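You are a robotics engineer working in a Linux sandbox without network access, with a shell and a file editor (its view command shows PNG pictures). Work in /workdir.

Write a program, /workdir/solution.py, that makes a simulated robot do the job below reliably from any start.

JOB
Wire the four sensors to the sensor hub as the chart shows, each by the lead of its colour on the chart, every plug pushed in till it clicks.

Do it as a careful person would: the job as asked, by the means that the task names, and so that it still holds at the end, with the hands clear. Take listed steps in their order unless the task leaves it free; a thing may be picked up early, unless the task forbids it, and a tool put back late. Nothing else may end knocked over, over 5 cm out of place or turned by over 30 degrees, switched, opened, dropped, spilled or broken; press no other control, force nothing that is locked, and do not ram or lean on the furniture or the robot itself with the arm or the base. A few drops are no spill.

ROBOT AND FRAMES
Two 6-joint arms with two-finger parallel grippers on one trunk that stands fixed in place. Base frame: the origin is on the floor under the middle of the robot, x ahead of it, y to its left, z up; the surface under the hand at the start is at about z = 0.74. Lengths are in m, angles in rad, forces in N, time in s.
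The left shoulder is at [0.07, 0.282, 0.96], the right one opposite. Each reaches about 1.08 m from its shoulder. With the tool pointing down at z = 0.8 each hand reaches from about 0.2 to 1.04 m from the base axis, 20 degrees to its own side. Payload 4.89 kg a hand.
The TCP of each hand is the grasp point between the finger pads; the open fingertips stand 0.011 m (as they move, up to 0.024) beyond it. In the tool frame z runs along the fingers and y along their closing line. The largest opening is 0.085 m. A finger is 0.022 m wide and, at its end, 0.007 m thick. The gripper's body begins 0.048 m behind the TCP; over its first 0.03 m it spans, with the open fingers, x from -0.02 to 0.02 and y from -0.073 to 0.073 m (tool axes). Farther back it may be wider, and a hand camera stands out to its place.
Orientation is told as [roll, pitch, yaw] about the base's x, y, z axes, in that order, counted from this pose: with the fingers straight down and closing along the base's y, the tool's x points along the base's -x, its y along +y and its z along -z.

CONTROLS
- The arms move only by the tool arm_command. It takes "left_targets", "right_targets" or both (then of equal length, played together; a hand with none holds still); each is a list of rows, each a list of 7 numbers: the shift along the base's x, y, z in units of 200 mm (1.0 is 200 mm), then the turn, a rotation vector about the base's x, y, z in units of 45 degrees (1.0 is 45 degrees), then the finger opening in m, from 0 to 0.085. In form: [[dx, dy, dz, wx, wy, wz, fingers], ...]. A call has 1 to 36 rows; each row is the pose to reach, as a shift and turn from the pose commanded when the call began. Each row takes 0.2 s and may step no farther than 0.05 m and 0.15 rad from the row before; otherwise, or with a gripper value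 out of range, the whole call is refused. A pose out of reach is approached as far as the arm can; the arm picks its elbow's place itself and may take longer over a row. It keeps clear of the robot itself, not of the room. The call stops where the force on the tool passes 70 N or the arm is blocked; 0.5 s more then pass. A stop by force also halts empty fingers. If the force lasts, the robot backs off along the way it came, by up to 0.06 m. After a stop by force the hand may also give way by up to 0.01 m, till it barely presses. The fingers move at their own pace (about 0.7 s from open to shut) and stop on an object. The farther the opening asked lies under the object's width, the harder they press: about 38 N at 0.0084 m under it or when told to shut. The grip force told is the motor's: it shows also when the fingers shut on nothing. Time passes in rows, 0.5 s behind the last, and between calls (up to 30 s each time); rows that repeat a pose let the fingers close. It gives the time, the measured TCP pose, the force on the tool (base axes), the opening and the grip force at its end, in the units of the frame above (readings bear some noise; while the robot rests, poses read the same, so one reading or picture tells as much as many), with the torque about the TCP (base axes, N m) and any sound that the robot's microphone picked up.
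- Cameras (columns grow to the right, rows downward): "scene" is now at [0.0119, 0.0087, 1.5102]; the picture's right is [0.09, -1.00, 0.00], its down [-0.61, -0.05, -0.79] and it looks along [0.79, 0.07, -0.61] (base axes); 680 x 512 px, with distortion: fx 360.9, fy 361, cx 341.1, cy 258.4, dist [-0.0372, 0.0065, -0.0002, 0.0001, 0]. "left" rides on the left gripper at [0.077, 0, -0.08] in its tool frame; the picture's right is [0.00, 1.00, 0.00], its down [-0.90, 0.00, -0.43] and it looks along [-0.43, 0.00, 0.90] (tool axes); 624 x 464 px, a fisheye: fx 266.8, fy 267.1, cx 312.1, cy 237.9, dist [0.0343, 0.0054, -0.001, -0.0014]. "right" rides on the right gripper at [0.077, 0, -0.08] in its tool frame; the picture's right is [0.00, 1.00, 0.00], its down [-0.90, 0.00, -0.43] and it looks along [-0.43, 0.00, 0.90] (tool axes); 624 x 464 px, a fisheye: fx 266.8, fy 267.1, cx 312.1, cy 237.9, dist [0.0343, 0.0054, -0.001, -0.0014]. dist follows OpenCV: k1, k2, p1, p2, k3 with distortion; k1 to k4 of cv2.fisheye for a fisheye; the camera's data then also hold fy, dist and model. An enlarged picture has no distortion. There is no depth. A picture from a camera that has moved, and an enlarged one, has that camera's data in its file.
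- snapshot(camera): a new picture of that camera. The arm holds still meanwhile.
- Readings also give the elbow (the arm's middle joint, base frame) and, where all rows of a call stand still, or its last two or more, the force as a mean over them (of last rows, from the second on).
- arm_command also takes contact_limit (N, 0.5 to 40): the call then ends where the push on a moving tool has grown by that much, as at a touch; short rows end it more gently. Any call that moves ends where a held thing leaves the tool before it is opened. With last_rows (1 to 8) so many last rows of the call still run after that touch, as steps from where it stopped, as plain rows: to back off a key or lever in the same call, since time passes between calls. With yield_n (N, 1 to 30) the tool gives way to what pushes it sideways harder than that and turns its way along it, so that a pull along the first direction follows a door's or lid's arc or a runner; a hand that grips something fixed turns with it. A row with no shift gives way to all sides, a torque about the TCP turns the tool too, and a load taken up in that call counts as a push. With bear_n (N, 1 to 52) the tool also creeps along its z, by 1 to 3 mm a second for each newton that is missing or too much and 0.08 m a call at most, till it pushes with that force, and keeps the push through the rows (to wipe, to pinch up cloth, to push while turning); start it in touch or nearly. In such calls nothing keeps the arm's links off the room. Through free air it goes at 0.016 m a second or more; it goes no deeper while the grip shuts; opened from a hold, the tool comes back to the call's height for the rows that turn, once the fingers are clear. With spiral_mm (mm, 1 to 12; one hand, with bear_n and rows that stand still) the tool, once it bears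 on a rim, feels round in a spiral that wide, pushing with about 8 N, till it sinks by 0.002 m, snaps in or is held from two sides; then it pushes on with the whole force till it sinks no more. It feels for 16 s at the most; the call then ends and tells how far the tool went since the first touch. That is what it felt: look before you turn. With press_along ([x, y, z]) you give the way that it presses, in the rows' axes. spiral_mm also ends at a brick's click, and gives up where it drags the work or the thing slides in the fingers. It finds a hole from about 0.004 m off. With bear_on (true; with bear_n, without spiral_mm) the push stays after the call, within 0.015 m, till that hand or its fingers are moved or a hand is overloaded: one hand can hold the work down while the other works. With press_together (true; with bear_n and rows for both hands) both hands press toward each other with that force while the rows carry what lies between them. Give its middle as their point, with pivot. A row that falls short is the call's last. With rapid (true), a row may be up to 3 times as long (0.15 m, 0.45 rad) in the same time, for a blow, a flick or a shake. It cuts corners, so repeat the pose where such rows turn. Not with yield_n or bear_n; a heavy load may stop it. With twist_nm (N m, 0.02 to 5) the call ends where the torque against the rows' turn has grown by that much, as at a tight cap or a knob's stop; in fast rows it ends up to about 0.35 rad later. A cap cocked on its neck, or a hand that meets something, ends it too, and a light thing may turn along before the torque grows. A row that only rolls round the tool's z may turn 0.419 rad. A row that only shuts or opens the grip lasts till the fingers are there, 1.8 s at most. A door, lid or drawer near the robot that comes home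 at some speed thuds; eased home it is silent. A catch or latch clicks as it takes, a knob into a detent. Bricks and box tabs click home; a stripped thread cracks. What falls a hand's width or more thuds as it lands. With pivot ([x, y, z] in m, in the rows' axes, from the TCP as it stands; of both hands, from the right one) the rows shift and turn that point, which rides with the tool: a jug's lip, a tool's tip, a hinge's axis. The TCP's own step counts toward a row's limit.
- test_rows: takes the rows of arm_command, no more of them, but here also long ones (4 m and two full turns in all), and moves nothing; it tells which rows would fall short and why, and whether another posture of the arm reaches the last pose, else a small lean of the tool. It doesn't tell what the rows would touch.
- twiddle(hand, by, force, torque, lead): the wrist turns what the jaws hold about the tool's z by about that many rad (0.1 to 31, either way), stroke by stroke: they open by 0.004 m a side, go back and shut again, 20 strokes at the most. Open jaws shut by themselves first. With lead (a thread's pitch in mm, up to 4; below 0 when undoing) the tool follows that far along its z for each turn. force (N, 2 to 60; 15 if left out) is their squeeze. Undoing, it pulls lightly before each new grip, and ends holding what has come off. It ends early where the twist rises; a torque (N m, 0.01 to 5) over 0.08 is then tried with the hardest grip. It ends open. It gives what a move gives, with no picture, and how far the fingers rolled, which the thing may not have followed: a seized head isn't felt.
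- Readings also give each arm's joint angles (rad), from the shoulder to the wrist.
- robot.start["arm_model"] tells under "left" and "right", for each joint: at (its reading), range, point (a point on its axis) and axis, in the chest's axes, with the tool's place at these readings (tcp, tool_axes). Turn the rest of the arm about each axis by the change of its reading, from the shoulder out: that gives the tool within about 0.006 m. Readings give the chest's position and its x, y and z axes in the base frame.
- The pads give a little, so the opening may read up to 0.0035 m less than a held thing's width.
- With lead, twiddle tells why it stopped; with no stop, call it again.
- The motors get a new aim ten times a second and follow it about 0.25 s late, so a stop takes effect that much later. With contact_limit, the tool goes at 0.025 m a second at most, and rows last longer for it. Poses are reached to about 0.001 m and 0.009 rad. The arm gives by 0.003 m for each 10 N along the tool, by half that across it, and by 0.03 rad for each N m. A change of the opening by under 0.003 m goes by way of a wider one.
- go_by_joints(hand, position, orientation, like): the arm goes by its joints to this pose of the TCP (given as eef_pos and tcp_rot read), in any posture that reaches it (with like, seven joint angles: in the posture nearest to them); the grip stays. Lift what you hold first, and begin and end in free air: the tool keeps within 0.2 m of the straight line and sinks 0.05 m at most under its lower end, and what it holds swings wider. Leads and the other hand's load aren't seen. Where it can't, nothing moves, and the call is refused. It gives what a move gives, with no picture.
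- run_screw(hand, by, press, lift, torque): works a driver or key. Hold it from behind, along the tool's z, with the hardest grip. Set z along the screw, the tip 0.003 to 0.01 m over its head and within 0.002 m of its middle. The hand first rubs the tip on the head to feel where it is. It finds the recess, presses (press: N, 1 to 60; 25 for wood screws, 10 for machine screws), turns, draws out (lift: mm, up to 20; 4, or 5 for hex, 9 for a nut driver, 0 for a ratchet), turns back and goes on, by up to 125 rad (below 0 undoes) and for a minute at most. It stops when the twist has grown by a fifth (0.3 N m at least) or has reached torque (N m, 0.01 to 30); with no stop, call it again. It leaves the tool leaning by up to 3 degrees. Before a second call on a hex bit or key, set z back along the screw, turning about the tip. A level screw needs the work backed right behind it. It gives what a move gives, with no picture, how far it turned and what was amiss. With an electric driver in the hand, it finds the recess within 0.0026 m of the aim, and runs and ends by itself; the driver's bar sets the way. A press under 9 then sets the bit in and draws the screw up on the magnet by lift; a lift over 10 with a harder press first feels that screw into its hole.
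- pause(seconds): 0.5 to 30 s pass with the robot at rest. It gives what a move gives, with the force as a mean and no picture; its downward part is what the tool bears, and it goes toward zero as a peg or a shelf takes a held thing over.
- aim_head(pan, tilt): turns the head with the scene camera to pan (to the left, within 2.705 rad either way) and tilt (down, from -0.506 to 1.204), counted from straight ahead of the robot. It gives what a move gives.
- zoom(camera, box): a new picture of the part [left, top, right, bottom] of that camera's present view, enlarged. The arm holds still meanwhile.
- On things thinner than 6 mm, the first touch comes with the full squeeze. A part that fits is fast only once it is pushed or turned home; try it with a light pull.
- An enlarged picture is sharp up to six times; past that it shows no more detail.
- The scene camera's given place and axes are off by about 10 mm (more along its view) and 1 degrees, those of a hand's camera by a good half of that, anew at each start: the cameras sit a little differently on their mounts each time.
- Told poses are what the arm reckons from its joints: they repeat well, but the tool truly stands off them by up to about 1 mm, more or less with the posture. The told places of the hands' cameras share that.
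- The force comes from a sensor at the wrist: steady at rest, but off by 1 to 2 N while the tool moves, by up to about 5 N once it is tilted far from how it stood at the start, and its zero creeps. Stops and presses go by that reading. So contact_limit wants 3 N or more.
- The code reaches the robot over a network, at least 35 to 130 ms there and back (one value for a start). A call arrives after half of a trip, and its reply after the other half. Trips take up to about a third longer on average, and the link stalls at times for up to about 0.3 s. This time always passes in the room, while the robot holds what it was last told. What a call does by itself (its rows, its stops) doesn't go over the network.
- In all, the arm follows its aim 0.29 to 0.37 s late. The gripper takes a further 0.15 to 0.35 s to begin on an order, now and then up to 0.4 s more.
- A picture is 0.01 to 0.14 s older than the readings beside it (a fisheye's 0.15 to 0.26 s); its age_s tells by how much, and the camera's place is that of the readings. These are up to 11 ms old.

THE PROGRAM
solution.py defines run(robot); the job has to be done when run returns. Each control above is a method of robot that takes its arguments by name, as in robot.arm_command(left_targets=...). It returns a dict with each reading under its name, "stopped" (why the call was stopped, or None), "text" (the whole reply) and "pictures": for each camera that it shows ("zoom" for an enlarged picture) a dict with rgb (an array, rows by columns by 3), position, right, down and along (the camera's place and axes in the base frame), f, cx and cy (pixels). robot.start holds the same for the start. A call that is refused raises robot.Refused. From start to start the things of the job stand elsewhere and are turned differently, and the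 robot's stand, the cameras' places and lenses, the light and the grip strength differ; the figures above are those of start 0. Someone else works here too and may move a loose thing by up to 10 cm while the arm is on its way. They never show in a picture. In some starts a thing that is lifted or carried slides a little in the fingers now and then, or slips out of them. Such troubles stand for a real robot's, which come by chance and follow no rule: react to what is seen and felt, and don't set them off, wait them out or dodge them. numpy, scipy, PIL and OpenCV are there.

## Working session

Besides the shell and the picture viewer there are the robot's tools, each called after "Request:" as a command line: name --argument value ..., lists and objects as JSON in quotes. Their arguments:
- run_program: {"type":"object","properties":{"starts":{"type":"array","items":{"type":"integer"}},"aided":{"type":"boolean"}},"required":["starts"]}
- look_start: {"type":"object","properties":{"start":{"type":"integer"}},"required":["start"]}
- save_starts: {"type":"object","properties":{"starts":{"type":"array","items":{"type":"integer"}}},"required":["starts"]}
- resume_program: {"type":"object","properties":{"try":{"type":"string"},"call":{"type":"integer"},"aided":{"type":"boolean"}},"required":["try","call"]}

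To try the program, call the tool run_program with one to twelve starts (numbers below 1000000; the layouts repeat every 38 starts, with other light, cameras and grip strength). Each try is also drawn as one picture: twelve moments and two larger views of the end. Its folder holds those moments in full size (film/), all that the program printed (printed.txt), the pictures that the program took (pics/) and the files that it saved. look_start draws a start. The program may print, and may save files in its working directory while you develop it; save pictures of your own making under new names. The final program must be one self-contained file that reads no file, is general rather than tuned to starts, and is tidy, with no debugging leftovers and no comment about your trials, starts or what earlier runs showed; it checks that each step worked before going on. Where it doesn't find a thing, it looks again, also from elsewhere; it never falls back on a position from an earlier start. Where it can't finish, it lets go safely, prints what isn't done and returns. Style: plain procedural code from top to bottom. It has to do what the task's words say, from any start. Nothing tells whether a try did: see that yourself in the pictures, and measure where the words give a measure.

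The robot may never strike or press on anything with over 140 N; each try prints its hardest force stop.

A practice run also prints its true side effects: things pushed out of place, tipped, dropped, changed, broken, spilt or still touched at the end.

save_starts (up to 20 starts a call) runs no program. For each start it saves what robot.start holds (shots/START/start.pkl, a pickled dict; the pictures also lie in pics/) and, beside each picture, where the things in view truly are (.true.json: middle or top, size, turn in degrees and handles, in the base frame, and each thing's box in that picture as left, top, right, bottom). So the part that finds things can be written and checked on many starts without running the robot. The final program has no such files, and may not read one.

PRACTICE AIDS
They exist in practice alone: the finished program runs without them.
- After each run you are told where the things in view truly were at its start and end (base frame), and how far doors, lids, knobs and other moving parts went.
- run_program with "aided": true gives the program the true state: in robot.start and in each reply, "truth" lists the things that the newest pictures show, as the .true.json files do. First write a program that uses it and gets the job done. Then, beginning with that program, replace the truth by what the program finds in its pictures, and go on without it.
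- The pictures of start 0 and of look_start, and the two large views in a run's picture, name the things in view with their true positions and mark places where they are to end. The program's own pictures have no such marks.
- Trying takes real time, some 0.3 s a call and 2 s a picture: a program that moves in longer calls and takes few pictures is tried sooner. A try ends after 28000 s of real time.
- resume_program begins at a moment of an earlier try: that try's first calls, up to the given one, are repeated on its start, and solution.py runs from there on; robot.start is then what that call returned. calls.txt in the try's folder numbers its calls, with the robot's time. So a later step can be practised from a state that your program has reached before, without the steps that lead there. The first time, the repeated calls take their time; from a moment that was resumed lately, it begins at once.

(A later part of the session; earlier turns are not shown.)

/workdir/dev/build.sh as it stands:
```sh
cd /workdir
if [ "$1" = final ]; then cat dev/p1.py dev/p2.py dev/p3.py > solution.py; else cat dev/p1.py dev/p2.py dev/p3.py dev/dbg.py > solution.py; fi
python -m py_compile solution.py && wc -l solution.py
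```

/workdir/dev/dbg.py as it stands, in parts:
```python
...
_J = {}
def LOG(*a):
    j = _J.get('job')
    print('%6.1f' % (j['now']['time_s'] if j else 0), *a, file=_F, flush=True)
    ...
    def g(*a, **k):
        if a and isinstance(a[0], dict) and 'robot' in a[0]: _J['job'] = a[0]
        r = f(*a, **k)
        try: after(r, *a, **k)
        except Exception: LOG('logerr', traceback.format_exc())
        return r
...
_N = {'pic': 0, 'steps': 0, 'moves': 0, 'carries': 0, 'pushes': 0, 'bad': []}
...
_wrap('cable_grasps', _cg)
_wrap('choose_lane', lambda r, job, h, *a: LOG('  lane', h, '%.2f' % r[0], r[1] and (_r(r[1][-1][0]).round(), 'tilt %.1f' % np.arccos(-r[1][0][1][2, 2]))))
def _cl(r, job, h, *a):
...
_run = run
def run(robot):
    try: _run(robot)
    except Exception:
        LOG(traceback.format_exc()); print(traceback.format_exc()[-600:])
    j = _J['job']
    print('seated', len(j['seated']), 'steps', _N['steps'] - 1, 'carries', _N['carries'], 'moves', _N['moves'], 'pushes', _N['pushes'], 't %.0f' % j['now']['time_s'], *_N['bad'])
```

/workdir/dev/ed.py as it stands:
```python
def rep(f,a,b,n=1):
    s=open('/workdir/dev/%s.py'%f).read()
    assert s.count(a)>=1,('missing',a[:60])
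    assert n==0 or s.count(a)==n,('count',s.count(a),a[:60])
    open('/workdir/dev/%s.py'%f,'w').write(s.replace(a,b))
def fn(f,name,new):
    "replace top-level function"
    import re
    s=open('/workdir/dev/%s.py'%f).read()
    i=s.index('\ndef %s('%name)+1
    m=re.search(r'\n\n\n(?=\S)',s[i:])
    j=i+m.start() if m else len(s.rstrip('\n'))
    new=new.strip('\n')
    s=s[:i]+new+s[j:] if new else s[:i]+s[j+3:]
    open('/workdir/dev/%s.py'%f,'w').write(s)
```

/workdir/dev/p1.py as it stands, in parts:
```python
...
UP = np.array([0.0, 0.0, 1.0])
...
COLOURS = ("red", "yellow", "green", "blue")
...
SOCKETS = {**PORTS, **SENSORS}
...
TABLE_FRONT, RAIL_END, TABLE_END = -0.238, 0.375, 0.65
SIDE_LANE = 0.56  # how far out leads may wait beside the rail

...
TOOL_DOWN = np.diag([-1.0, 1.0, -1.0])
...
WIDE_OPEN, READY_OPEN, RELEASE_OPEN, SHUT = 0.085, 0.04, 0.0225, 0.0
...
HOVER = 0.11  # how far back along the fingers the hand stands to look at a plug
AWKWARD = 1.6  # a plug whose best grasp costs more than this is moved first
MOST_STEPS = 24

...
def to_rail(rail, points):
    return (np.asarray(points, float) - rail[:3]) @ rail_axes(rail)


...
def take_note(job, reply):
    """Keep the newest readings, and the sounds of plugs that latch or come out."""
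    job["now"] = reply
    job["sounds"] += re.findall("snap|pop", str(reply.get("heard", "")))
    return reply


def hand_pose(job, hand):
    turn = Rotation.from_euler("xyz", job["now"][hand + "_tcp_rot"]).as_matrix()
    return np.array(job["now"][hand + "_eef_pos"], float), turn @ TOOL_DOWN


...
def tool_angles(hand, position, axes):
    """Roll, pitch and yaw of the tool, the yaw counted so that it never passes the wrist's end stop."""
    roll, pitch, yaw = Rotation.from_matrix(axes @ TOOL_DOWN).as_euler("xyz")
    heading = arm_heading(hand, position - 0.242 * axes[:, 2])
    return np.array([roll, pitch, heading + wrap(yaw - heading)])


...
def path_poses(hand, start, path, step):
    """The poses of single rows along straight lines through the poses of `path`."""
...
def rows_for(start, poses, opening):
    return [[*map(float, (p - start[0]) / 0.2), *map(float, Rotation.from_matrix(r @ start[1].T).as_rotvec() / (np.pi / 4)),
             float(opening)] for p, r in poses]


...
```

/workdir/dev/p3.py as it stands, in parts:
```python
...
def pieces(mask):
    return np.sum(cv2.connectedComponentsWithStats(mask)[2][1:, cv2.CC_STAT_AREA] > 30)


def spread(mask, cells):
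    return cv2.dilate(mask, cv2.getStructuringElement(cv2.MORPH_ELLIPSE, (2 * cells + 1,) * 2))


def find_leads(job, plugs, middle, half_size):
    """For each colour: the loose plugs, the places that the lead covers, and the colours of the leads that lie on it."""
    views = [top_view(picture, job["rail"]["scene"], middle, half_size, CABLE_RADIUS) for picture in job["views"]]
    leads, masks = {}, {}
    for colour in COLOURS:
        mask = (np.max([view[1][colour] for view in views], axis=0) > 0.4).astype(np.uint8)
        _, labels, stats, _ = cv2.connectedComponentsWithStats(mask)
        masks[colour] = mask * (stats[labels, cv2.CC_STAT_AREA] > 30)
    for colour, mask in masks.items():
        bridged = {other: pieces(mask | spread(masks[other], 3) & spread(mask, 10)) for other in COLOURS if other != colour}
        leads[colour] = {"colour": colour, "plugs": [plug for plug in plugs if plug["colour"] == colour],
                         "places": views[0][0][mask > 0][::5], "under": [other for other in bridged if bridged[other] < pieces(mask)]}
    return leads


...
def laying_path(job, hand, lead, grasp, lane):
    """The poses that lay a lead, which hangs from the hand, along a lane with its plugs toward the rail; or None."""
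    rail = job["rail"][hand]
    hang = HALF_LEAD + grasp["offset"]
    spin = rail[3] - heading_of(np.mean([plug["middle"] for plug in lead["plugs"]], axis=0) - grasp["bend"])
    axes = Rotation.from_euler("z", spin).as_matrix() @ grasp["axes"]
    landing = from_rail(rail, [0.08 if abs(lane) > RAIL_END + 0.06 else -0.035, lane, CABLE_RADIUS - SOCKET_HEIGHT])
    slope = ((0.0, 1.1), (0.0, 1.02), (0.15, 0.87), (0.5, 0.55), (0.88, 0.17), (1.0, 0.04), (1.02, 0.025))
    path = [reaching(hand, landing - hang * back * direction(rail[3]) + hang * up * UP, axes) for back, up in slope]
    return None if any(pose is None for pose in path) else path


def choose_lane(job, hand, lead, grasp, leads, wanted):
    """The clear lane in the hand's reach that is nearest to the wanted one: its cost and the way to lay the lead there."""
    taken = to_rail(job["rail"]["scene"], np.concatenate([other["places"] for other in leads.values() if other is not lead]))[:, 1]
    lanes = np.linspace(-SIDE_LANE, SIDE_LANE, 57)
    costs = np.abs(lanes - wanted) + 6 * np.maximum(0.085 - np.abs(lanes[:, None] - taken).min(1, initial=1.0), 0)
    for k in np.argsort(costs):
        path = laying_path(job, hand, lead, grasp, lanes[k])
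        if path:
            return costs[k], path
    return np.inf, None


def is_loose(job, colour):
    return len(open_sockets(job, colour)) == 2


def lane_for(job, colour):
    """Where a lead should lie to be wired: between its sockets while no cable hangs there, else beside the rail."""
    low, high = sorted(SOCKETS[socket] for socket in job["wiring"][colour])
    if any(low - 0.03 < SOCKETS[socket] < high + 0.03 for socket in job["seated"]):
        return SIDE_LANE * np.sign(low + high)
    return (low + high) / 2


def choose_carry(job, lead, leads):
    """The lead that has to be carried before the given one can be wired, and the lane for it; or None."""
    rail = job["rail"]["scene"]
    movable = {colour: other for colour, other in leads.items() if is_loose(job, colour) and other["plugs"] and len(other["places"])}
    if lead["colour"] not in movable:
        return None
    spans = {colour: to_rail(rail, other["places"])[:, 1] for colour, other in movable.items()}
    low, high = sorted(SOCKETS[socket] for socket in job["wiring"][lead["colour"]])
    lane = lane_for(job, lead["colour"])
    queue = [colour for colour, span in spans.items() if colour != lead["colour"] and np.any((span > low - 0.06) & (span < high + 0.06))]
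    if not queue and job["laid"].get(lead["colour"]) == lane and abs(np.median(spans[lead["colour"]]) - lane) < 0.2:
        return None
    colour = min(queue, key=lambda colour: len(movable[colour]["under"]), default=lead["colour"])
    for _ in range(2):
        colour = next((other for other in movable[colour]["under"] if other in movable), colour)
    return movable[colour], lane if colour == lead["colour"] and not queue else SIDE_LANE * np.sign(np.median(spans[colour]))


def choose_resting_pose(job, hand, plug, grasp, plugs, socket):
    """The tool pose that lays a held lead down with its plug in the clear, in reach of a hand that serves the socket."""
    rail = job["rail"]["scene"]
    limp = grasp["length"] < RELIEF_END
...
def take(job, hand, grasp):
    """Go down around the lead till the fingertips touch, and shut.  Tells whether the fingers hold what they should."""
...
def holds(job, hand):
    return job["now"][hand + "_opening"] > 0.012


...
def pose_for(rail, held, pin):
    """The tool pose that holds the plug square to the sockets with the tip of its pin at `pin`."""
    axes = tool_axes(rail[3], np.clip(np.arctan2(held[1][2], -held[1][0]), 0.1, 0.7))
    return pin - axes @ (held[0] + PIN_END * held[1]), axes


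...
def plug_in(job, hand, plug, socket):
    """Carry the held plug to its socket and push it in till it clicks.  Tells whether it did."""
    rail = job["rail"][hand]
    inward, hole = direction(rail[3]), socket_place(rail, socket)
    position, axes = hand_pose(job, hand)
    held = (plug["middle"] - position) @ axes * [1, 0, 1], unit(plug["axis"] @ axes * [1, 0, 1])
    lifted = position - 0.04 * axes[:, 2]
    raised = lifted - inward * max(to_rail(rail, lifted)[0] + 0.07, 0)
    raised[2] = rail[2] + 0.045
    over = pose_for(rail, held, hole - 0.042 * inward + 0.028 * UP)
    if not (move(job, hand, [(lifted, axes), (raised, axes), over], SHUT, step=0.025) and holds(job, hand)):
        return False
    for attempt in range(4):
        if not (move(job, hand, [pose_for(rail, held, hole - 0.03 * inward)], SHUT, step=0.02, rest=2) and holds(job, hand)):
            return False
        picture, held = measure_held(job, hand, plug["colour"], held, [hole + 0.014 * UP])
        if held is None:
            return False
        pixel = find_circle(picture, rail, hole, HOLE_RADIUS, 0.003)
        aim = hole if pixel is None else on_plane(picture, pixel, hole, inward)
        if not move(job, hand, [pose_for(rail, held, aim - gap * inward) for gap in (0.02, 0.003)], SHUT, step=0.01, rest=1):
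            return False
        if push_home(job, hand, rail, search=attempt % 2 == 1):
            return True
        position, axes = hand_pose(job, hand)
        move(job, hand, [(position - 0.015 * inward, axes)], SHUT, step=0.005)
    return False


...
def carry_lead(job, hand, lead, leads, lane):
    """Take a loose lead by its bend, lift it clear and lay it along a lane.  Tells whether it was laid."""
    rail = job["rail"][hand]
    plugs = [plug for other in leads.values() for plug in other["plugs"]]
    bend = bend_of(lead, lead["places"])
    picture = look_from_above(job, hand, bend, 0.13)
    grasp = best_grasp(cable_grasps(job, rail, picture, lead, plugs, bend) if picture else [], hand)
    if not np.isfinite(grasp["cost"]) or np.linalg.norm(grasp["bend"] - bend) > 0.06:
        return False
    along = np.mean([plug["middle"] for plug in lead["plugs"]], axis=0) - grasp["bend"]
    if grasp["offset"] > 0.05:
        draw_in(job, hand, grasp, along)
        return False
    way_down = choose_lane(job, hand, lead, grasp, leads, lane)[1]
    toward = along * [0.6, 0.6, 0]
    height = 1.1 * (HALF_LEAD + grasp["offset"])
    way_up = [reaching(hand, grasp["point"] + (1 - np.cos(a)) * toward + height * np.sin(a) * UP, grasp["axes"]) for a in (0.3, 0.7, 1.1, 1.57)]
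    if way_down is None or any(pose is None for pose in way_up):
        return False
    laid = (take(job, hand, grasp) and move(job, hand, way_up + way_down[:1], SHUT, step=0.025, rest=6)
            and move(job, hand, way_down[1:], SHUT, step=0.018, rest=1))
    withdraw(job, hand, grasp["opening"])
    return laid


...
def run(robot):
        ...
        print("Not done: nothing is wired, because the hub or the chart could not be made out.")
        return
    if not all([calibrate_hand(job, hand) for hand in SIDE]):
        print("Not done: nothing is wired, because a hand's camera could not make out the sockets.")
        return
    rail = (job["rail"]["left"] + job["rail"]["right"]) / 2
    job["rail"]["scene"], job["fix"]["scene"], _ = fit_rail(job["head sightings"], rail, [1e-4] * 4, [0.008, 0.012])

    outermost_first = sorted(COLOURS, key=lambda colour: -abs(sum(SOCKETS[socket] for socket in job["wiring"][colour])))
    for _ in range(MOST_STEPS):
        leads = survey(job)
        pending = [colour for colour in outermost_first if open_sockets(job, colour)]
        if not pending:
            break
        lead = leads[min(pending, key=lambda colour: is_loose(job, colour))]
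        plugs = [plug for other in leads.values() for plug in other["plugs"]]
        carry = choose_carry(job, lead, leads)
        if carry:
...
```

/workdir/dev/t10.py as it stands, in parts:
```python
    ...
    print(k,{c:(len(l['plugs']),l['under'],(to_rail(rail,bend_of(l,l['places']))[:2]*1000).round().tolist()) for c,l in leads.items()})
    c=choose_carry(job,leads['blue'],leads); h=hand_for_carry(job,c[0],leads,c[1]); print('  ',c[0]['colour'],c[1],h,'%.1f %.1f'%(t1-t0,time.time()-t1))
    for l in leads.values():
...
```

View /workdir/v/a.png

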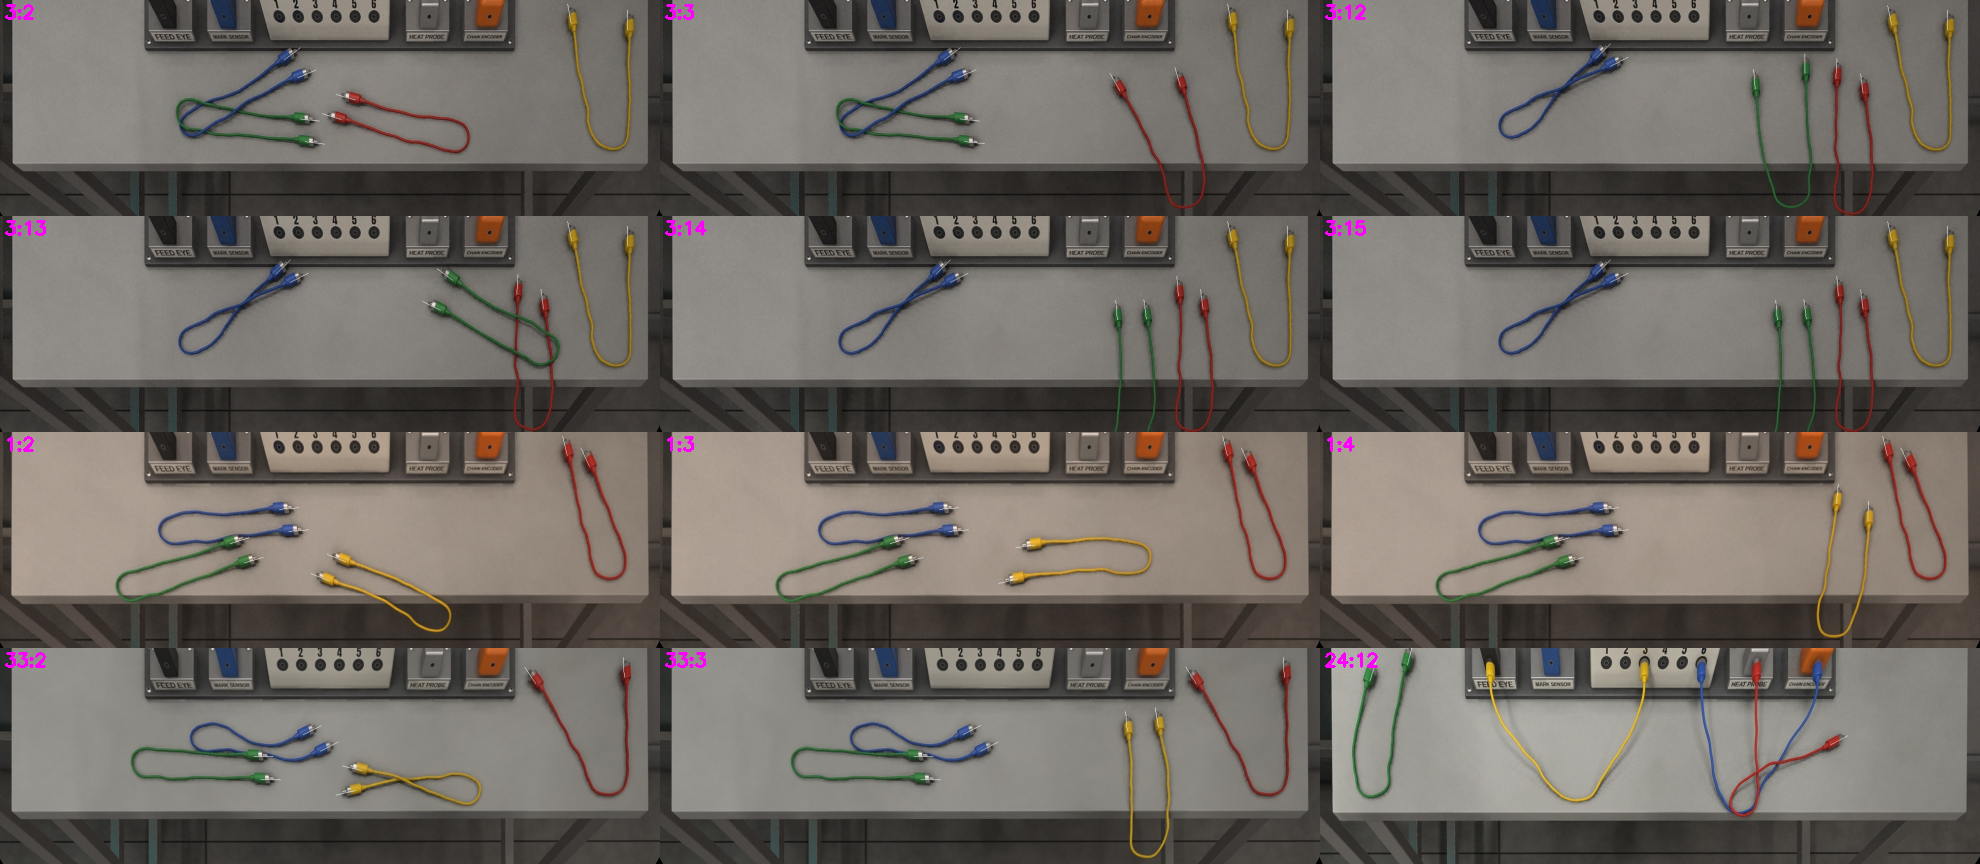

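```bash
cd /workdir && cat > /tmp/e.py <<'E'
import sys; sys.path.insert(0,'/workdir/dev')
from ed import *
rep('p1','SIDE_LANE = 0.56  # how far out leads may wait beside the rail','INNER_LANE, OUTER_LANE = 0.45, 0.55  # where leads wait beside the rail')
fn('p1','move','''
def without_swing(hand, start, poses):
    """The poses averaged twice over one second, the period of a hanging lead, so that they do not set it swinging."""
    values = np.array([np.r_[p, tool_angles(hand, p, r)] for p, r in [start] * 8 + poses + poses[-1:] * 8])
    values = np.array([np.convolve(column, np.convolve(np.ones(5), np.ones(5)) / 25, "valid") for column in values.T]).T
    return [(v[:3], Rotation.from_euler("xyz", v[3:]).as_matrix() @ TOOL_DOWN) for v in values]


def move(job, hand, path, opening, step=0.045, rest=0, smooth=False, **options):
    """Take a hand through the poses of `path` and rest there for some rows.  Tells whether nothing stopped it."""
    start = hand_pose(job, hand)
    poses = path_poses(hand, start, list(path), step)
    poses += poses[-1:] * rest
    for first in range(0, len(poses), 27):
        part = without_swing(hand, start, poses[first:first + 27]) if smooth else poses[first:first + 27]
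        reply = take_note(job, job["robot"].arm_command(**{hand + "_targets": rows_for(start, part, opening)}, **options))
        if reply["stopped"]:
            return False
        start = part[-1]
    return True
''')
rep('p3','''    slope = ((0.0, 1.1), (0.0, 1.02), (0.15, 0.87), (0.5, 0.55), (0.88, 0.17), (1.0, 0.04), (1.02, 0.025))
''','''    slope = ((-0.05, 1.1), (-0.05, 1.0), (0.52, 0.86), (0.86, 0.5), (1.0, 0.12), (1.03, 0.025))
''')
rep('p3','[0.08 if abs(lane) > RAIL_END + 0.06 else -0.035,','[0.075 if abs(lane) > RAIL_END else -0.035,')
rep('p3','''    lanes = np.linspace(-SIDE_LANE, SIDE_LANE, 57)
    costs = np.abs(lanes - wanted) + 6 * np.maximum(0.085 - np.abs(lanes[:, None] - taken).min(1, initial=1.0), 0)
''','''    lanes = np.sign(wanted) * np.linspace(INNER_LANE, OUTER_LANE, 6) if abs(wanted) > RAIL_END else np.linspace(-0.3, 0.3, 31)
    costs = np.abs(lanes - wanted) + 6 * np.maximum(0.06 - np.abs(lanes[:, None] - taken).min(1, initial=1.0), 0)
''')
rep('p3','return SIDE_LANE * np.sign(low + high)','return INNER_LANE * np.sign(low + high)')
fn('p3','choose_carry','''
def choose_carry(job, lead, leads):
    """The lead that has to be carried before the given one can be wired, and the lane for it; or None."""
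    rail = job["rail"]["scene"]
    spans = {colour: to_rail(rail, other["places"])[:, 1] for colour, other in leads.items()
             if is_loose(job, colour) and other["plugs"] and len(other["places"])}
    if lead["colour"] not in spans:
        return None
    low, high = sorted(SOCKETS[socket] for socket in job["wiring"][lead["colour"]])
    lane = lane_for(job, lead["colour"])
    queue = [colour for colour, span in spans.items() if colour != lead["colour"] and np.any((span > low - 0.04) & (span < high + 0.04))]
    if not queue and job["laid"].get(lead["colour"]) == lane and abs(np.median(spans[lead["colour"]]) - lane) < 0.2:
        return None
    colour = min(queue, key=lambda colour: (len(leads[colour]["under"]), -abs(sum_of_sockets(job, colour))), default=lead["colour"])
    for _ in range(2):
        colour = next((other for other in leads[colour]["under"] if other in spans and other not in job["laid"]), colour)
    if colour == lead["colour"] and not queue:
        return lead, lane
    side = np.sign(np.median(spans[colour]))
    return leads[colour], side * (INNER_LANE if side * sum_of_sockets(job, colour) > 0 else OUTER_LANE)
''')
rep('p3','''def lane_for(job, colour):''','''def sum_of_sockets(job, colour):
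    return sum(SOCKETS[socket] for socket in job["wiring"][colour])


def lane_for(job, colour):''')
rep('p3','-abs(sum(SOCKETS[socket] for socket in job["wiring"][colour])))\n    for _','-abs(sum_of_sockets(job, colour)))\n    for _')
rep('p3','''    laid = (take(job, hand, grasp) and move(job, hand, way_up + way_down[:1], SHUT, step=0.025, rest=6)
            and move(job, hand, way_down[1:], SHUT, step=0.018, rest=1))
''','''    laid = take(job, hand, grasp) and all(move(job, hand, way, SHUT, step=step, smooth=True)
                                          for way, step in ((way_up, 0.017), (way_down[:1], 0.03), (way_down[1:], 0.02)))
''')
rep('p3','''    lifted = position - 0.04 * axes[:, 2]
    raised = lifted - inward * max(to_rail(rail, lifted)[0] + 0.07, 0)
    raised[2] = rail[2] + 0.045
    over = pose_for(rail, held, hole - 0.042 * inward + 0.028 * UP)
    if not (move(job, hand, [(lifted, axes), (raised, axes), over], SHUT, step=0.025) and holds(job, hand)):
''','''    way = [(position - HOVER * axes[:, 2], axes), pose_for(rail, held, hole - 0.042 * inward + 0.06 * UP)]
    if not (move(job, hand, way, SHUT, step=0.025) and holds(job, hand)):
''')
rep('p3','''    for colour, mask in masks.items():
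        bridged = {other: pieces(mask | spread(masks[other], 3) & spread(mask, 10)) for other in COLOURS if other != colour}
        leads[colour] = {"colour": colour, "plugs": [plug for plug in plugs if plug["colour"] == colour],
                         "places": views[0][0][mask > 0][::5], "under": [other for other in bridged if bridged[other] < pieces(mask)]}
''','''    cuts = {(colour, other): pieces(masks[colour]) - pieces(masks[colour] | spread(masks[other], 3) & spread(masks[colour], 10))
            for colour, other in itertools.permutations(COLOURS, 2)}
    for colour, mask in masks.items():
        under = [other for other in COLOURS if other != colour and cuts[colour, other] > max(cuts[other, colour], 0)]
        leads[colour] = {"colour": colour, "plugs": [plug for plug in plugs if plug["colour"] == colour],
                         "places": views[0][0][mask > 0][::5], "under": under}
''')
rep('dbg',"np.arccos(-r[1][0][1][2, 2])","np.arccos(min(1, -r[1][0][1][2, 2]))")
rep('dbg',"    try: _run(robot)\n","    globals()['print'] = LOG\n    try: _run(robot)\n")
rep('dbg',"LOG(traceback.format_exc()); print(traceback.format_exc()[-600:])\n    j = _J['job']","LOG(traceback.format_exc()); _N['bad'].append(traceback.format_exc()[-400:])\n    j = _J['job']; del globals()['print']")
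rep('p1','MOST_STEPS = 24','MOST_STEPS = 20')
E
python /tmp/e.py && sh dev/build.sh && python dev/t10.py 2>&1 | grep "^[0-9]" | cut -c1-200
```

```text
1357 solution.py
0 {'red': (2, [], [-43.0, -281.0]), 'yellow': (2, [], [-157.0, -382.0]), 'green': (2, [], [-184.0, 299.0]), 'blue': (2, [], [-150.0, 390.0])}
1 {'red': (2, [], [-53.0, -344.0]), 'yellow': (2, [], [-305.0, -240.0]), 'green': (2, [], [-230.0, 435.0]), 'blue': (2, [], [-107.0, 351.0])}
2 {'red': (2, [], [-68.0, -278.0]), 'yellow': (2, [], [-219.0, -380.0]), 'green': (2, [], [-322.0, 236.0]), 'blue': (2, [], [-35.0, 314.0])}
3 {'red': (2, ['yellow'], [-214.0, -277.0]), 'yellow': (2, [], [-177.0, -365.0]), 'green': (2, [], [-133.0, 314.0]), 'blue': (2, [], [-173.0, 305.0])}
24 {'red': (2, [], [-160.0, -319.0]), 'yellow': (2, ['red'], [-155.0, -436.0]), 'green': (2, [], [-317.0, 184.0]), 'blue': (2, [], [-78.0, 363.0])}
33 {'red': (2, [], [-142.0, -288.0]), 'yellow': (2, [], [-194.0, -307.0]), 'green': (2, [], [-141.0, 405.0]), 'blue': (2, [], [-95.0, 285.0])}
```

Request:
run_program --starts '[0,1,2,3,26,33]'

```text
start 0: the program crashed; ended at 8 s after 7 calls; force stops 0; side effects: none; picture: runs/013_start0/film.png
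truly, at the start (base frame, m): yellow lead middle [0.647, -0.268, 0.743]; yellow plug middle [0.61, -0.117, 0.748], turned 24.0 degrees; yellow plug middle [0.658, -0.129, 0.748], turned 6.0 degrees; green lead middle [0.638, 0.184, 0.743]; green plug middle [0.621, 0.03, 0.748], turned 179.0 degrees; green plug middle [0.667, 0.046, 0.748], turned 3.0 degrees; red lead middle [0.739, -0.173, 0.743]; red plug middle [0.671, -0.033, 0.748], turned 19.0 degrees; red plug middle [0.72, -0.034, 0.748], turned 19.0 degrees; blue lead middle [0.7, 0.28, 0.743]; blue plug middle [0.725, 0.126, 0.748], turned -166.0 degrees; blue plug middle [0.763, 0.155, 0.748], turned 18.0 degrees
truly, at the end (base frame, m): yellow lead middle [0.647, -0.268, 0.743]; yellow plug middle [0.61, -0.117, 0.748], turned 24.0 degrees; yellow plug middle [0.658, -0.129, 0.748], turned 6.0 degrees; green lead middle [0.638, 0.184, 0.743]; green plug middle [0.621, 0.03, 0.748], turned 179.0 degrees; green plug middle [0.667, 0.046, 0.748], turned 3.0 degrees; red lead middle [0.739, -0.173, 0.743]; red plug middle [0.671, -0.033, 0.748], turned 19.0 degrees; red plug middle [0.72, -0.034, 0.748], turned 19.0 degrees; blue lead middle [0.7, 0.28, 0.743]; blue plug middle [0.725, 0.126, 0.748], turned -166.0 degrees; blue plug middle [0.763, 0.155, 0.748], turned 18.0 degrees
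Traceback (most recent call last):
  File "solution.py", line 1274, in g
    try: after(r, *a, **k)
         ~~~~~^^^^^^^^^^^^
  File "solution.py", line 1284, in <lambda>
    _wrap('find_rail_and_chart', lambda r, job: LOG('chart', r))
                                                ~~~^^^^^^^^^^^^
  File "solution.py", line 1257, in LOG
    print('%6.1f' % (j['now']['time_s'] if j else 0), *a, file=_F, flush=True)
    ~~~~~^^^^^^^^^^^^^^^^^^^^^^^^^^^^^^^^^^^^^^^^^^^^^^^^^^^^^^^^^^^^^^^^^^^^^
TypeError: LOG() got an unexpected keyword argument 'file'

During handling of the above exception, another exception occurred:

Traceback (most recent call last):
  File "solution.py", line 1353, in run
    try: _run(robot)
         ~~~~^^^^^^^
  File "solution.py", line 1214, in run
    job["wiring"] = find_rail_and_chart(job)
                    ~~~~~~~~~~~~~~~~~~~^^^^^
  File "solution.py", line 1275, in g
    except Exception: LOG('logerr', traceback.format_exc())
                      ~~~^^^^^^^^^^^^^^^^^^^^^^^^^^^^^^^^^^
  File "solution.py", line 1257, in LOG
    print('%6.1f' % (j['now']['time_s'] if j else 0), *a, file=_F, flush=True)
    ~~~~~^^^^^^^^^^^^^^^^^^^^^^^^^^^^^^^^^^^^^^^^^^^^^^^^^^^^^^^^^^^^^^^^^^^^^
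TypeError: LOG() got an unexpected keyword argument 'file'

During handling of the above exception, another exception occurred:

Traceback (most recent call last):
  File "solution.py", line 1355, in run
    LOG(traceback.format_exc()); _N['bad'].append(traceback.format_exc()[-400:])
    ~~~^^^^^^^^^^^^^^^^^^^^^^^^
  File "solution.py", line 1257, in LOG
    print('%6.1f' % (j['now']['time_s'] if j else 0), *a, file=_F, flush=True)
    ~~~~~^^^^^^^^^^^^^^^^^^^^^^^^^^^^^^^^^^^^^^^^^^^^^^^^^^^^^^^^^^^^^^^^^^^^^
TypeError: LOG() got an unexpected keyword argument 'file'

start 1: the program crashed; ended at 8 s after 7 calls; force stops 0; side effects: none; picture: runs/013_start1/film.png
truly, at the start (base frame, m): yellow lead middle [0.625, -0.046, 0.728]; yellow plug middle [0.651, 0.105, 0.748], turned -22.0 degrees; yellow plug middle [0.691, 0.072, 0.748], turned -22.0 degrees; green lead middle [0.664, 0.422, 0.743]; green plug middle [0.688, 0.268, 0.748], turned -163.0 degrees; green plug middle [0.727, 0.297, 0.748], turned -164.0 degrees; red lead middle [0.811, -0.133, 0.743]; red plug middle [0.777, 0.019, 0.748], turned 5.0 degrees; red plug middle [0.824, 0.007, 0.748], turned 5.0 degrees; blue lead middle [0.763, 0.334, 0.743]; blue plug middle [0.751, 0.179, 0.748], turned -176.0 degrees; blue plug middle [0.796, 0.198, 0.748], turned 4.0 degrees
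truly, at the end (base frame, m): yellow lead middle [0.625, -0.046, 0.728]; yellow plug middle [0.651, 0.105, 0.748], turned -22.0 degrees; yellow plug middle [0.691, 0.072, 0.748], turned -22.0 degrees; green lead middle [0.664, 0.422, 0.743]; green plug middle [0.688, 0.268, 0.748], turned -163.0 degrees; green plug middle [0.727, 0.297, 0.748], turned -164.0 degrees; red lead middle [0.811, -0.133, 0.743]; red plug middle [0.777, 0.019, 0.748], turned 5.0 degrees; red plug middle [0.824, 0.007, 0.748], turned 5.0 degrees; blue lead middle [0.763, 0.334, 0.743]; blue plug middle [0.751, 0.179, 0.748], turned -176.0 degrees; blue plug middle [0.796, 0.198, 0.748], turned 4.0 degrees
Traceback (most recent call last):
  File "solution.py", line 1274, in g
    try: after(r, *a, **k)
         ~~~~~^^^^^^^^^^^^
  File "solution.py", line 1284, in <lambda>
    _wrap('find_rail_and_chart', lambda r, job: LOG('chart', r))
                                                ~~~^^^^^^^^^^^^
  File "solution.py", line 1257, in LOG
    print('%6.1f' % (j['now']['time_s'] if j else 0), *a, file=_F, flush=True)
    ~~~~~^^^^^^^^^^^^^^^^^^^^^^^^^^^^^^^^^^^^^^^^^^^^^^^^^^^^^^^^^^^^^^^^^^^^^
TypeError: LOG() got an unexpected keyword argument 'file'

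During handling of the above exception, another exception occurred:

Traceback (most recent call last):
  File "solution.py", line 1353, in run
    try: _run(robot)
         ~~~~^^^^^^^
  File "solution.py", line 1214, in run
    job["wiring"] = find_rail_and_chart(job)
                    ~~~~~~~~~~~~~~~~~~~^^^^^
  File "solution.py", line 1275, in g
    except Exception: LOG('logerr', traceback.format_exc())
                      ~~~^^^^^^^^^^^^^^^^^^^^^^^^^^^^^^^^^^
  File "solution.py", line 1257, in LOG
    print('%6.1f' % (j['now']['time_s'] if j else 0), *a, file=_F, flush=True)
    ~~~~~^^^^^^^^^^^^^^^^^^^^^^^^^^^^^^^^^^^^^^^^^^^^^^^^^^^^^^^^^^^^^^^^^^^^^
TypeError: LOG() got an unexpected keyword argument 'file'

During handling of the above exception, another exception occurred:

Traceback (most recent call last):
  File "solution.py", line 1355, in run
    LOG(traceback.format_exc()); _N['bad'].append(traceback.format_exc()[-400:])
    ~~~^^^^^^^^^^^^^^^^^^^^^^^^
  File "solution.py", line 1257, in LOG
    print('%6.1f' % (j['now']['time_s'] if j else 0), *a, file=_F, flush=True)
    ~~~~~^^^^^^^^^^^^^^^^^^^^^^^^^^^^^^^^^^^^^^^^^^^^^^^^^^^^^^^^^^^^^^^^^^^^^
TypeError: LOG() got an unexpected keyword argument 'file'

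start 2: the program crashed; ended at 8 s after 7 calls; force stops 0; side effects: none; picture: runs/013_start2/film.png
truly, at the start (base frame, m): yellow lead middle [0.679, -0.224, 0.743]; yellow plug middle [0.699, -0.069, 0.748], turned 3.0 degrees; yellow plug middle [0.739, -0.097, 0.748], turned -16.0 degrees; green lead middle [0.619, 0.206, 0.722]; green plug middle [0.654, 0.059, 0.748], turned -156.0 degrees; green plug middle [0.691, 0.095, 0.748], turned -151.0 degrees; red lead middle [0.806, -0.116, 0.743]; red plug middle [0.784, 0.035, 0.748], turned -175.0 degrees; red plug middle [0.831, 0.025, 0.748], turned 7.0 degrees; blue lead middle [0.827, 0.248, 0.743]; blue plug middle [0.789, 0.11, 0.748], turned 153.0 degrees; blue plug middle [0.837, 0.103, 0.748], turned -26.0 degrees
truly, at the end (base frame, m): yellow lead middle [0.679, -0.224, 0.743]; yellow plug middle [0.699, -0.069, 0.748], turned 3.0 degrees; yellow plug middle [0.739, -0.097, 0.748], turned -16.0 degrees; green lead middle [0.619, 0.206, 0.722]; green plug middle [0.654, 0.059, 0.748], turned -156.0 degrees; green plug middle [0.691, 0.095, 0.748], turned -151.0 degrees; red lead middle [0.806, -0.116, 0.743]; red plug middle [0.784, 0.035, 0.748], turned -175.0 degrees; red plug middle [0.831, 0.025, 0.748], turned 7.0 degrees; blue lead middle [0.827, 0.248, 0.743]; blue plug middle [0.789, 0.11, 0.748], turned 153.0 degrees; blue plug middle [0.837, 0.103, 0.748], turned -26.0 degrees
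Traceback (most recent call last):
  File "solution.py", line 1274, in g
    try: after(r, *a, **k)
         ~~~~~^^^^^^^^^^^^
  File "solution.py", line 1284, in <lambda>
    _wrap('find_rail_and_chart', lambda r, job: LOG('chart', r))
                                                ~~~^^^^^^^^^^^^
  File "solution.py", line 1257, in LOG
    print('%6.1f' % (j['now']['time_s'] if j else 0), *a, file=_F, flush=True)
    ~~~~~^^^^^^^^^^^^^^^^^^^^^^^^^^^^^^^^^^^^^^^^^^^^^^^^^^^^^^^^^^^^^^^^^^^^^
TypeError: LOG() got an unexpected keyword argument 'file'

During handling of the above exception, another exception occurred:

Traceback (most recent call last):
  File "solution.py", line 1353, in run
    try: _run(robot)
         ~~~~^^^^^^^
  File "solution.py", line 1214, in run
    job["wiring"] = find_rail_and_chart(job)
                    ~~~~~~~~~~~~~~~~~~~^^^^^
  File "solution.py", line 1275, in g
    except Exception: LOG('logerr', traceback.format_exc())
                      ~~~^^^^^^^^^^^^^^^^^^^^^^^^^^^^^^^^^^
  File "solution.py", line 1257, in LOG
    print('%6.1f' % (j['now']['time_s'] if j else 0), *a, file=_F, flush=True)
    ~~~~~^^^^^^^^^^^^^^^^^^^^^^^^^^^^^^^^^^^^^^^^^^^^^^^^^^^^^^^^^^^^^^^^^^^^^
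TypeError: LOG() got an unexpected keyword argument 'file'

During handling of the above exception, another exception occurred:

Traceback (most recent call last):
  File "solution.py", line 1355, in run
    LOG(traceback.format_exc()); _N['bad'].append(traceback.format_exc()[-400:])
    ~~~^^^^^^^^^^^^^^^^^^^^^^^^
  File "solution.py", line 1257, in LOG
    print('%6.1f' % (j['now']['time_s'] if j else 0), *a, file=_F, flush=True)
    ~~~~~^^^^^^^^^^^^^^^^^^^^^^^^^^^^^^^^^^^^^^^^^^^^^^^^^^^^^^^^^^^^^^^^^^^^^
TypeError: LOG() got an unexpected keyword argument 'file'

start 3: the program crashed; ended at 9 s after 7 calls; force stops 0; side effects: none; picture: runs/013_start3/film.png
truly, at the start (base frame, m): yellow lead middle [0.641, -0.153, 0.744]; yellow plug middle [0.621, 0.001, 0.748], turned -20.0 degrees; yellow plug middle [0.671, -0.016, 0.748], turned -165.0 degrees; green lead middle [0.656, 0.297, 0.744]; green plug middle [0.615, 0.147, 0.748], turned 174.0 degrees; green plug middle [0.661, 0.157, 0.748], turned 176.0 degrees; red lead middle [0.638, -0.073, 0.743]; red plug middle [0.661, 0.081, 0.748], turned -10.0 degrees; red plug middle [0.701, 0.053, 0.748], turned 161.0 degrees; blue lead middle [0.694, 0.302, 0.745]; blue plug middle [0.747, 0.161, 0.748], turned 22.0 degrees; blue plug middle [0.784, 0.188, 0.748], turned 33.0 degrees
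truly, at the end (base frame, m): yellow lead middle [0.641, -0.153, 0.744]; yellow plug middle [0.621, 0.001, 0.748], turned -20.0 degrees; yellow plug middle [0.671, -0.016, 0.748], turned -165.0 degrees; green lead middle [0.656, 0.297, 0.744]; green plug middle [0.615, 0.147, 0.748], turned 174.0 degrees; green plug middle [0.661, 0.157, 0.748], turned 176.0 degrees; red lead middle [0.638, -0.073, 0.743]; red plug middle [0.661, 0.081, 0.748], turned -10.0 degrees; red plug middle [0.701, 0.053, 0.748], turned 161.0 degrees; blue lead middle [0.694, 0.302, 0.745]; blue plug middle [0.747, 0.161, 0.748], turned 22.0 degrees; blue plug middle [0.784, 0.188, 0.748], turned 33.0 degrees
Traceback (most recent call last):
  File "solution.py", line 1274, in g
    try: after(r, *a, **k)
         ~~~~~^^^^^^^^^^^^
  File "solution.py", line 1284, in <lambda>
    _wrap('find_rail_and_chart', lambda r, job: LOG('chart', r))
                                                ~~~^^^^^^^^^^^^
  File "solution.py", line 1257, in LOG
    print('%6.1f' % (j['now']['time_s'] if j else 0), *a, file=_F, flush=True)
    ~~~~~^^^^^^^^^^^^^^^^^^^^^^^^^^^^^^^^^^^^^^^^^^^^^^^^^^^^^^^^^^^^^^^^^^^^^
TypeError: LOG() got an unexpected keyword argument 'file'

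During handling of the above exception, another exception occurred:

Traceback (most recent call last):
  File "solution.py", line 1353, in run
    try: _run(robot)
         ~~~~^^^^^^^
  File "solution.py", line 1214, in run
    job["wiring"] = find_rail_and_chart(job)
                    ~~~~~~~~~~~~~~~~~~~^^^^^
  File "solution.py", line 1275, in g
    except Exception: LOG('logerr', traceback.format_exc())
                      ~~~^^^^^^^^^^^^^^^^^^^^^^^^^^^^^^^^^^
  File "solution.py", line 1257, in LOG
    print('%6.1f' % (j['now']['time_s'] if j else 0), *a, file=_F, flush=True)
    ~~~~~^^^^^^^^^^^^^^^^^^^^^^^^^^^^^^^^^^^^^^^^^^^^^^^^^^^^^^^^^^^^^^^^^^^^^
TypeError: LOG() got an unexpected keyword argument 'file'

During handling of the above exception, another exception occurred:

Traceback (most recent call last):
  File "solution.py", line 1355, in run
    LOG(traceback.format_exc()); _N['bad'].append(traceback.format_exc()[-400:])
    ~~~^^^^^^^^^^^^^^^^^^^^^^^^
  File "solution.py", line 1257, in LOG
    print('%6.1f' % (j['now']['time_s'] if j else 0), *a, file=_F, flush=True)
    ~~~~~^^^^^^^^^^^^^^^^^^^^^^^^^^^^^^^^^^^^^^^^^^^^^^^^^^^^^^^^^^^^^^^^^^^^^
TypeError: LOG() got an unexpected keyword argument 'file'

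start 26: the program crashed; ended at 8 s after 7 calls; force stops 0; side effects: none; picture: runs/013_start26/film.png
truly, at the start (base frame, m): yellow lead middle [0.603, -0.344, 0.704]; yellow plug middle [0.649, -0.204, 0.748], turned -27.0 degrees; yellow plug middle [0.68, -0.248, 0.748], turned -36.0 degrees; green lead middle [0.654, 0.171, 0.742]; green plug middle [0.699, 0.022, 0.748], turned -154.0 degrees; green plug middle [0.733, 0.056, 0.748], turned -154.0 degrees; red lead middle [0.737, -0.315, 0.743]; red plug middle [0.781, -0.166, 0.748], turned -23.0 degrees; red plug middle [0.816, -0.2, 0.748], turned -23.0 degrees; blue lead middle [0.822, 0.093, 0.743]; blue plug middle [0.769, -0.031, 0.748], turned 132.0 degrees; blue plug middle [0.793, -0.046, 0.748], turned -46.0 degrees
truly, at the end (base frame, m): yellow lead middle [0.603, -0.344, 0.704]; yellow plug middle [0.649, -0.204, 0.748], turned -27.0 degrees; yellow plug middle [0.68, -0.248, 0.748], turned -36.0 degrees; green lead middle [0.654, 0.171, 0.742]; green plug middle [0.699, 0.022, 0.748], turned -154.0 degrees; green plug middle [0.733, 0.056, 0.748], turned -154.0 degrees; red lead middle [0.737, -0.315, 0.743]; red plug middle [0.781, -0.166, 0.748], turned -23.0 degrees; red plug middle [0.816, -0.2, 0.748], turned -23.0 degrees; blue lead middle [0.822, 0.093, 0.743]; blue plug middle [0.769, -0.031, 0.748], turned 132.0 degrees; blue plug middle [0.793, -0.046, 0.748], turned -46.0 degrees
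Traceback (most recent call last):
  File "solution.py", line 1274, in g
    try: after(r, *a, **k)
         ~~~~~^^^^^^^^^^^^
  File "solution.py", line 1284, in <lambda>
    _wrap('find_rail_and_chart', lambda r, job: LOG('chart', r))
                                                ~~~^^^^^^^^^^^^
  File "solution.py", line 1257, in LOG
    print('%6.1f' % (j['now']['time_s'] if j else 0), *a, file=_F, flush=True)
    ~~~~~^^^^^^^^^^^^^^^^^^^^^^^^^^^^^^^^^^^^^^^^^^^^^^^^^^^^^^^^^^^^^^^^^^^^^
TypeError: LOG() got an unexpected keyword argument 'file'

During handling of the above exception, another exception occurred:

Traceback (most recent call last):
  File "solution.py", line 1353, in run
    try: _run(robot)
         ~~~~^^^^^^^
  File "solution.py", line 1214, in run
    job["wiring"] = find_rail_and_chart(job)
                    ~~~~~~~~~~~~~~~~~~~^^^^^
  File "solution.py", line 1275, in g
    except Exception: LOG('logerr', traceback.format_exc())
                      ~~~^^^^^^^^^^^^^^^^^^^^^^^^^^^^^^^^^^
  File "solution.py", line 1257, in LOG
    print('%6.1f' % (j['now']['time_s'] if j else 0), *a, file=_F, flush=True)
    ~~~~~^^^^^^^^^^^^^^^^^^^^^^^^^^^^^^^^^^^^^^^^^^^^^^^^^^^^^^^^^^^^^^^^^^^^^
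TypeError: LOG() got an unexpected keyword argument 'file'

During handling of the above exception, another exception occurred:

Traceback (most recent call last):
  File "solution.py", line 1355, in run
    LOG(traceback.format_exc()); _N['bad'].append(traceback.format_exc()[-400:])
    ~~~^^^^^^^^^^^^^^^^^^^^^^^^
  File "solution.py", line 1257, in LOG
    print('%6.1f' % (j['now']['time_s'] if j else 0), *a, file=_F, flush=True)
    ~~~~~^^^^^^^^^^^^^^^^^^^^^^^^^^^^^^^^^^^^^^^^^^^^^^^^^^^^^^^^^^^^^^^^^^^^^
TypeError: LOG() got an unexpected keyword argument 'file'

start 33: the program crashed; ended at 8 s after 7 calls; force stops 0; side effects: none; picture: runs/013_start33/film.png
truly, at the start (base frame, m): yellow lead middle [0.629, -0.196, 0.745]; yellow plug middle [0.611, -0.047, 0.749], turned -3.0 degrees; yellow plug middle [0.655, -0.061, 0.748], turned 166.0 degrees; green lead middle [0.667, 0.29, 0.743]; green plug middle [0.636, 0.137, 0.748], turned 177.0 degrees; green plug middle [0.683, 0.151, 0.748], turned 177.0 degrees; red lead middle [0.72, -0.187, 0.743]; red plug middle [0.754, -0.034, 0.748], turned 145.0 degrees; red plug middle [0.785, -0.066, 0.748], turned -17.0 degrees; blue lead middle [0.708, 0.172, 0.743]; blue plug middle [0.695, 0.016, 0.748], turned -154.0 degrees; blue plug middle [0.729, 0.05, 0.748], turned 26.0 degrees
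truly, at the end (base frame, m): yellow lead middle [0.629, -0.196, 0.745]; yellow plug middle [0.611, -0.047, 0.749], turned -3.0 degrees; yellow plug middle [0.655, -0.061, 0.748], turned 166.0 degrees; green lead middle [0.667, 0.29, 0.743]; green plug middle [0.636, 0.137, 0.748], turned 177.0 degrees; green plug middle [0.683, 0.151, 0.748], turned 177.0 degrees; red lead middle [0.72, -0.187, 0.743]; red plug middle [0.754, -0.034, 0.748], turned 145.0 degrees; red plug middle [0.785, -0.066, 0.748], turned -17.0 degrees; blue lead middle [0.708, 0.172, 0.743]; blue plug middle [0.695, 0.016, 0.748], turned -154.0 degrees; blue plug middle [0.729, 0.05, 0.748], turned 26.0 degrees
Traceback (most recent call last):
  File "solution.py", line 1274, in g
    try: after(r, *a, **k)
         ~~~~~^^^^^^^^^^^^
  File "solution.py", line 1284, in <lambda>
    _wrap('find_rail_and_chart', lambda r, job: LOG('chart', r))
                                                ~~~^^^^^^^^^^^^
  File "solution.py", line 1257, in LOG
    print('%6.1f' % (j['now']['time_s'] if j else 0), *a, file=_F, flush=True)
    ~~~~~^^^^^^^^^^^^^^^^^^^^^^^^^^^^^^^^^^^^^^^^^^^^^^^^^^^^^^^^^^^^^^^^^^^^^
TypeError: LOG() got an unexpected keyword argument 'file'

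During handling of the above exception, another exception occurred:

Traceback (most recent call last):
  File "solution.py", line 1353, in run
    try: _run(robot)
         ~~~~^^^^^^^
  File "solution.py", line 1214, in run
    job["wiring"] = find_rail_and_chart(job)
                    ~~~~~~~~~~~~~~~~~~~^^^^^
  File "solution.py", line 1275, in g
    except Exception: LOG('logerr', traceback.format_exc())
                      ~~~^^^^^^^^^^^^^^^^^^^^^^^^^^^^^^^^^^
  File "solution.py", line 1257, in LOG
    print('%6.1f' % (j['now']['time_s'] if j else 0), *a, file=_F, flush=True)
    ~~~~~^^^^^^^^^^^^^^^^^^^^^^^^^^^^^^^^^^^^^^^^^^^^^^^^^^^^^^^^^^^^^^^^^^^^^
TypeError: LOG() got an unexpected keyword argument 'file'

During handling of the above exception, another exception occurred:

Traceback (most recent call last):
  File "solution.py", line 1355, in run
    LOG(traceback.format_exc()); _N['bad'].append(traceback.format_exc()[-400:])
    ~~~^^^^^^^^^^^^^^^^^^^^^^^^
  File "solution.py", line 1257, in LOG
    print('%6.1f' % (j['now']['time_s'] if j else 0), *a, file=_F, flush=True)
    ~~~~~^^^^^^^^^^^^^^^^^^^^^^^^^^^^^^^^^^^^^^^^^^^^^^^^^^^^^^^^^^^^^^^^^^^^^
TypeError: LOG() got an unexpected keyword argument 'file'
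```

```bash
cd /workdir && cat > /tmp/e.py <<'E'
import sys; sys.path.insert(0,'/workdir/dev')
from ed import *
rep('dbg',"    print('%6.1f' % (j","    _print('%6.1f' % (j")
rep('dbg',"_J = {}\n","_J = {}\n_print = print\n")
rep('dbg',"j = _J['job']; del globals()['print']\n    print(","j = _J['job']\n    _print(")
E
python /tmp/e.py && sh dev/build.sh && tail -8 dev/dbg.py && (cd /tmp && python -c "
import runpy; g=runpy.run_path('/workdir/solution.py'); g['LOG']('x'); print(open('log.txt').read())")
```

```text
1358 solution.py
_run = run
def run(robot):
    globals()['print'] = LOG
    try: _run(robot)
    except Exception:
        LOG(traceback.format_exc()); _N['bad'].append(traceback.format_exc()[-400:])
    j = _J['job']
    _print('seated', len(j['seated']), 'steps', _N['steps'] - 1, 'carries', _N['carries'], 'moves', _N['moves'], 'pushes', _N['pushes'], 't %.0f' % j['now']['time_s'], *_N['bad'])
   0.0 x
```

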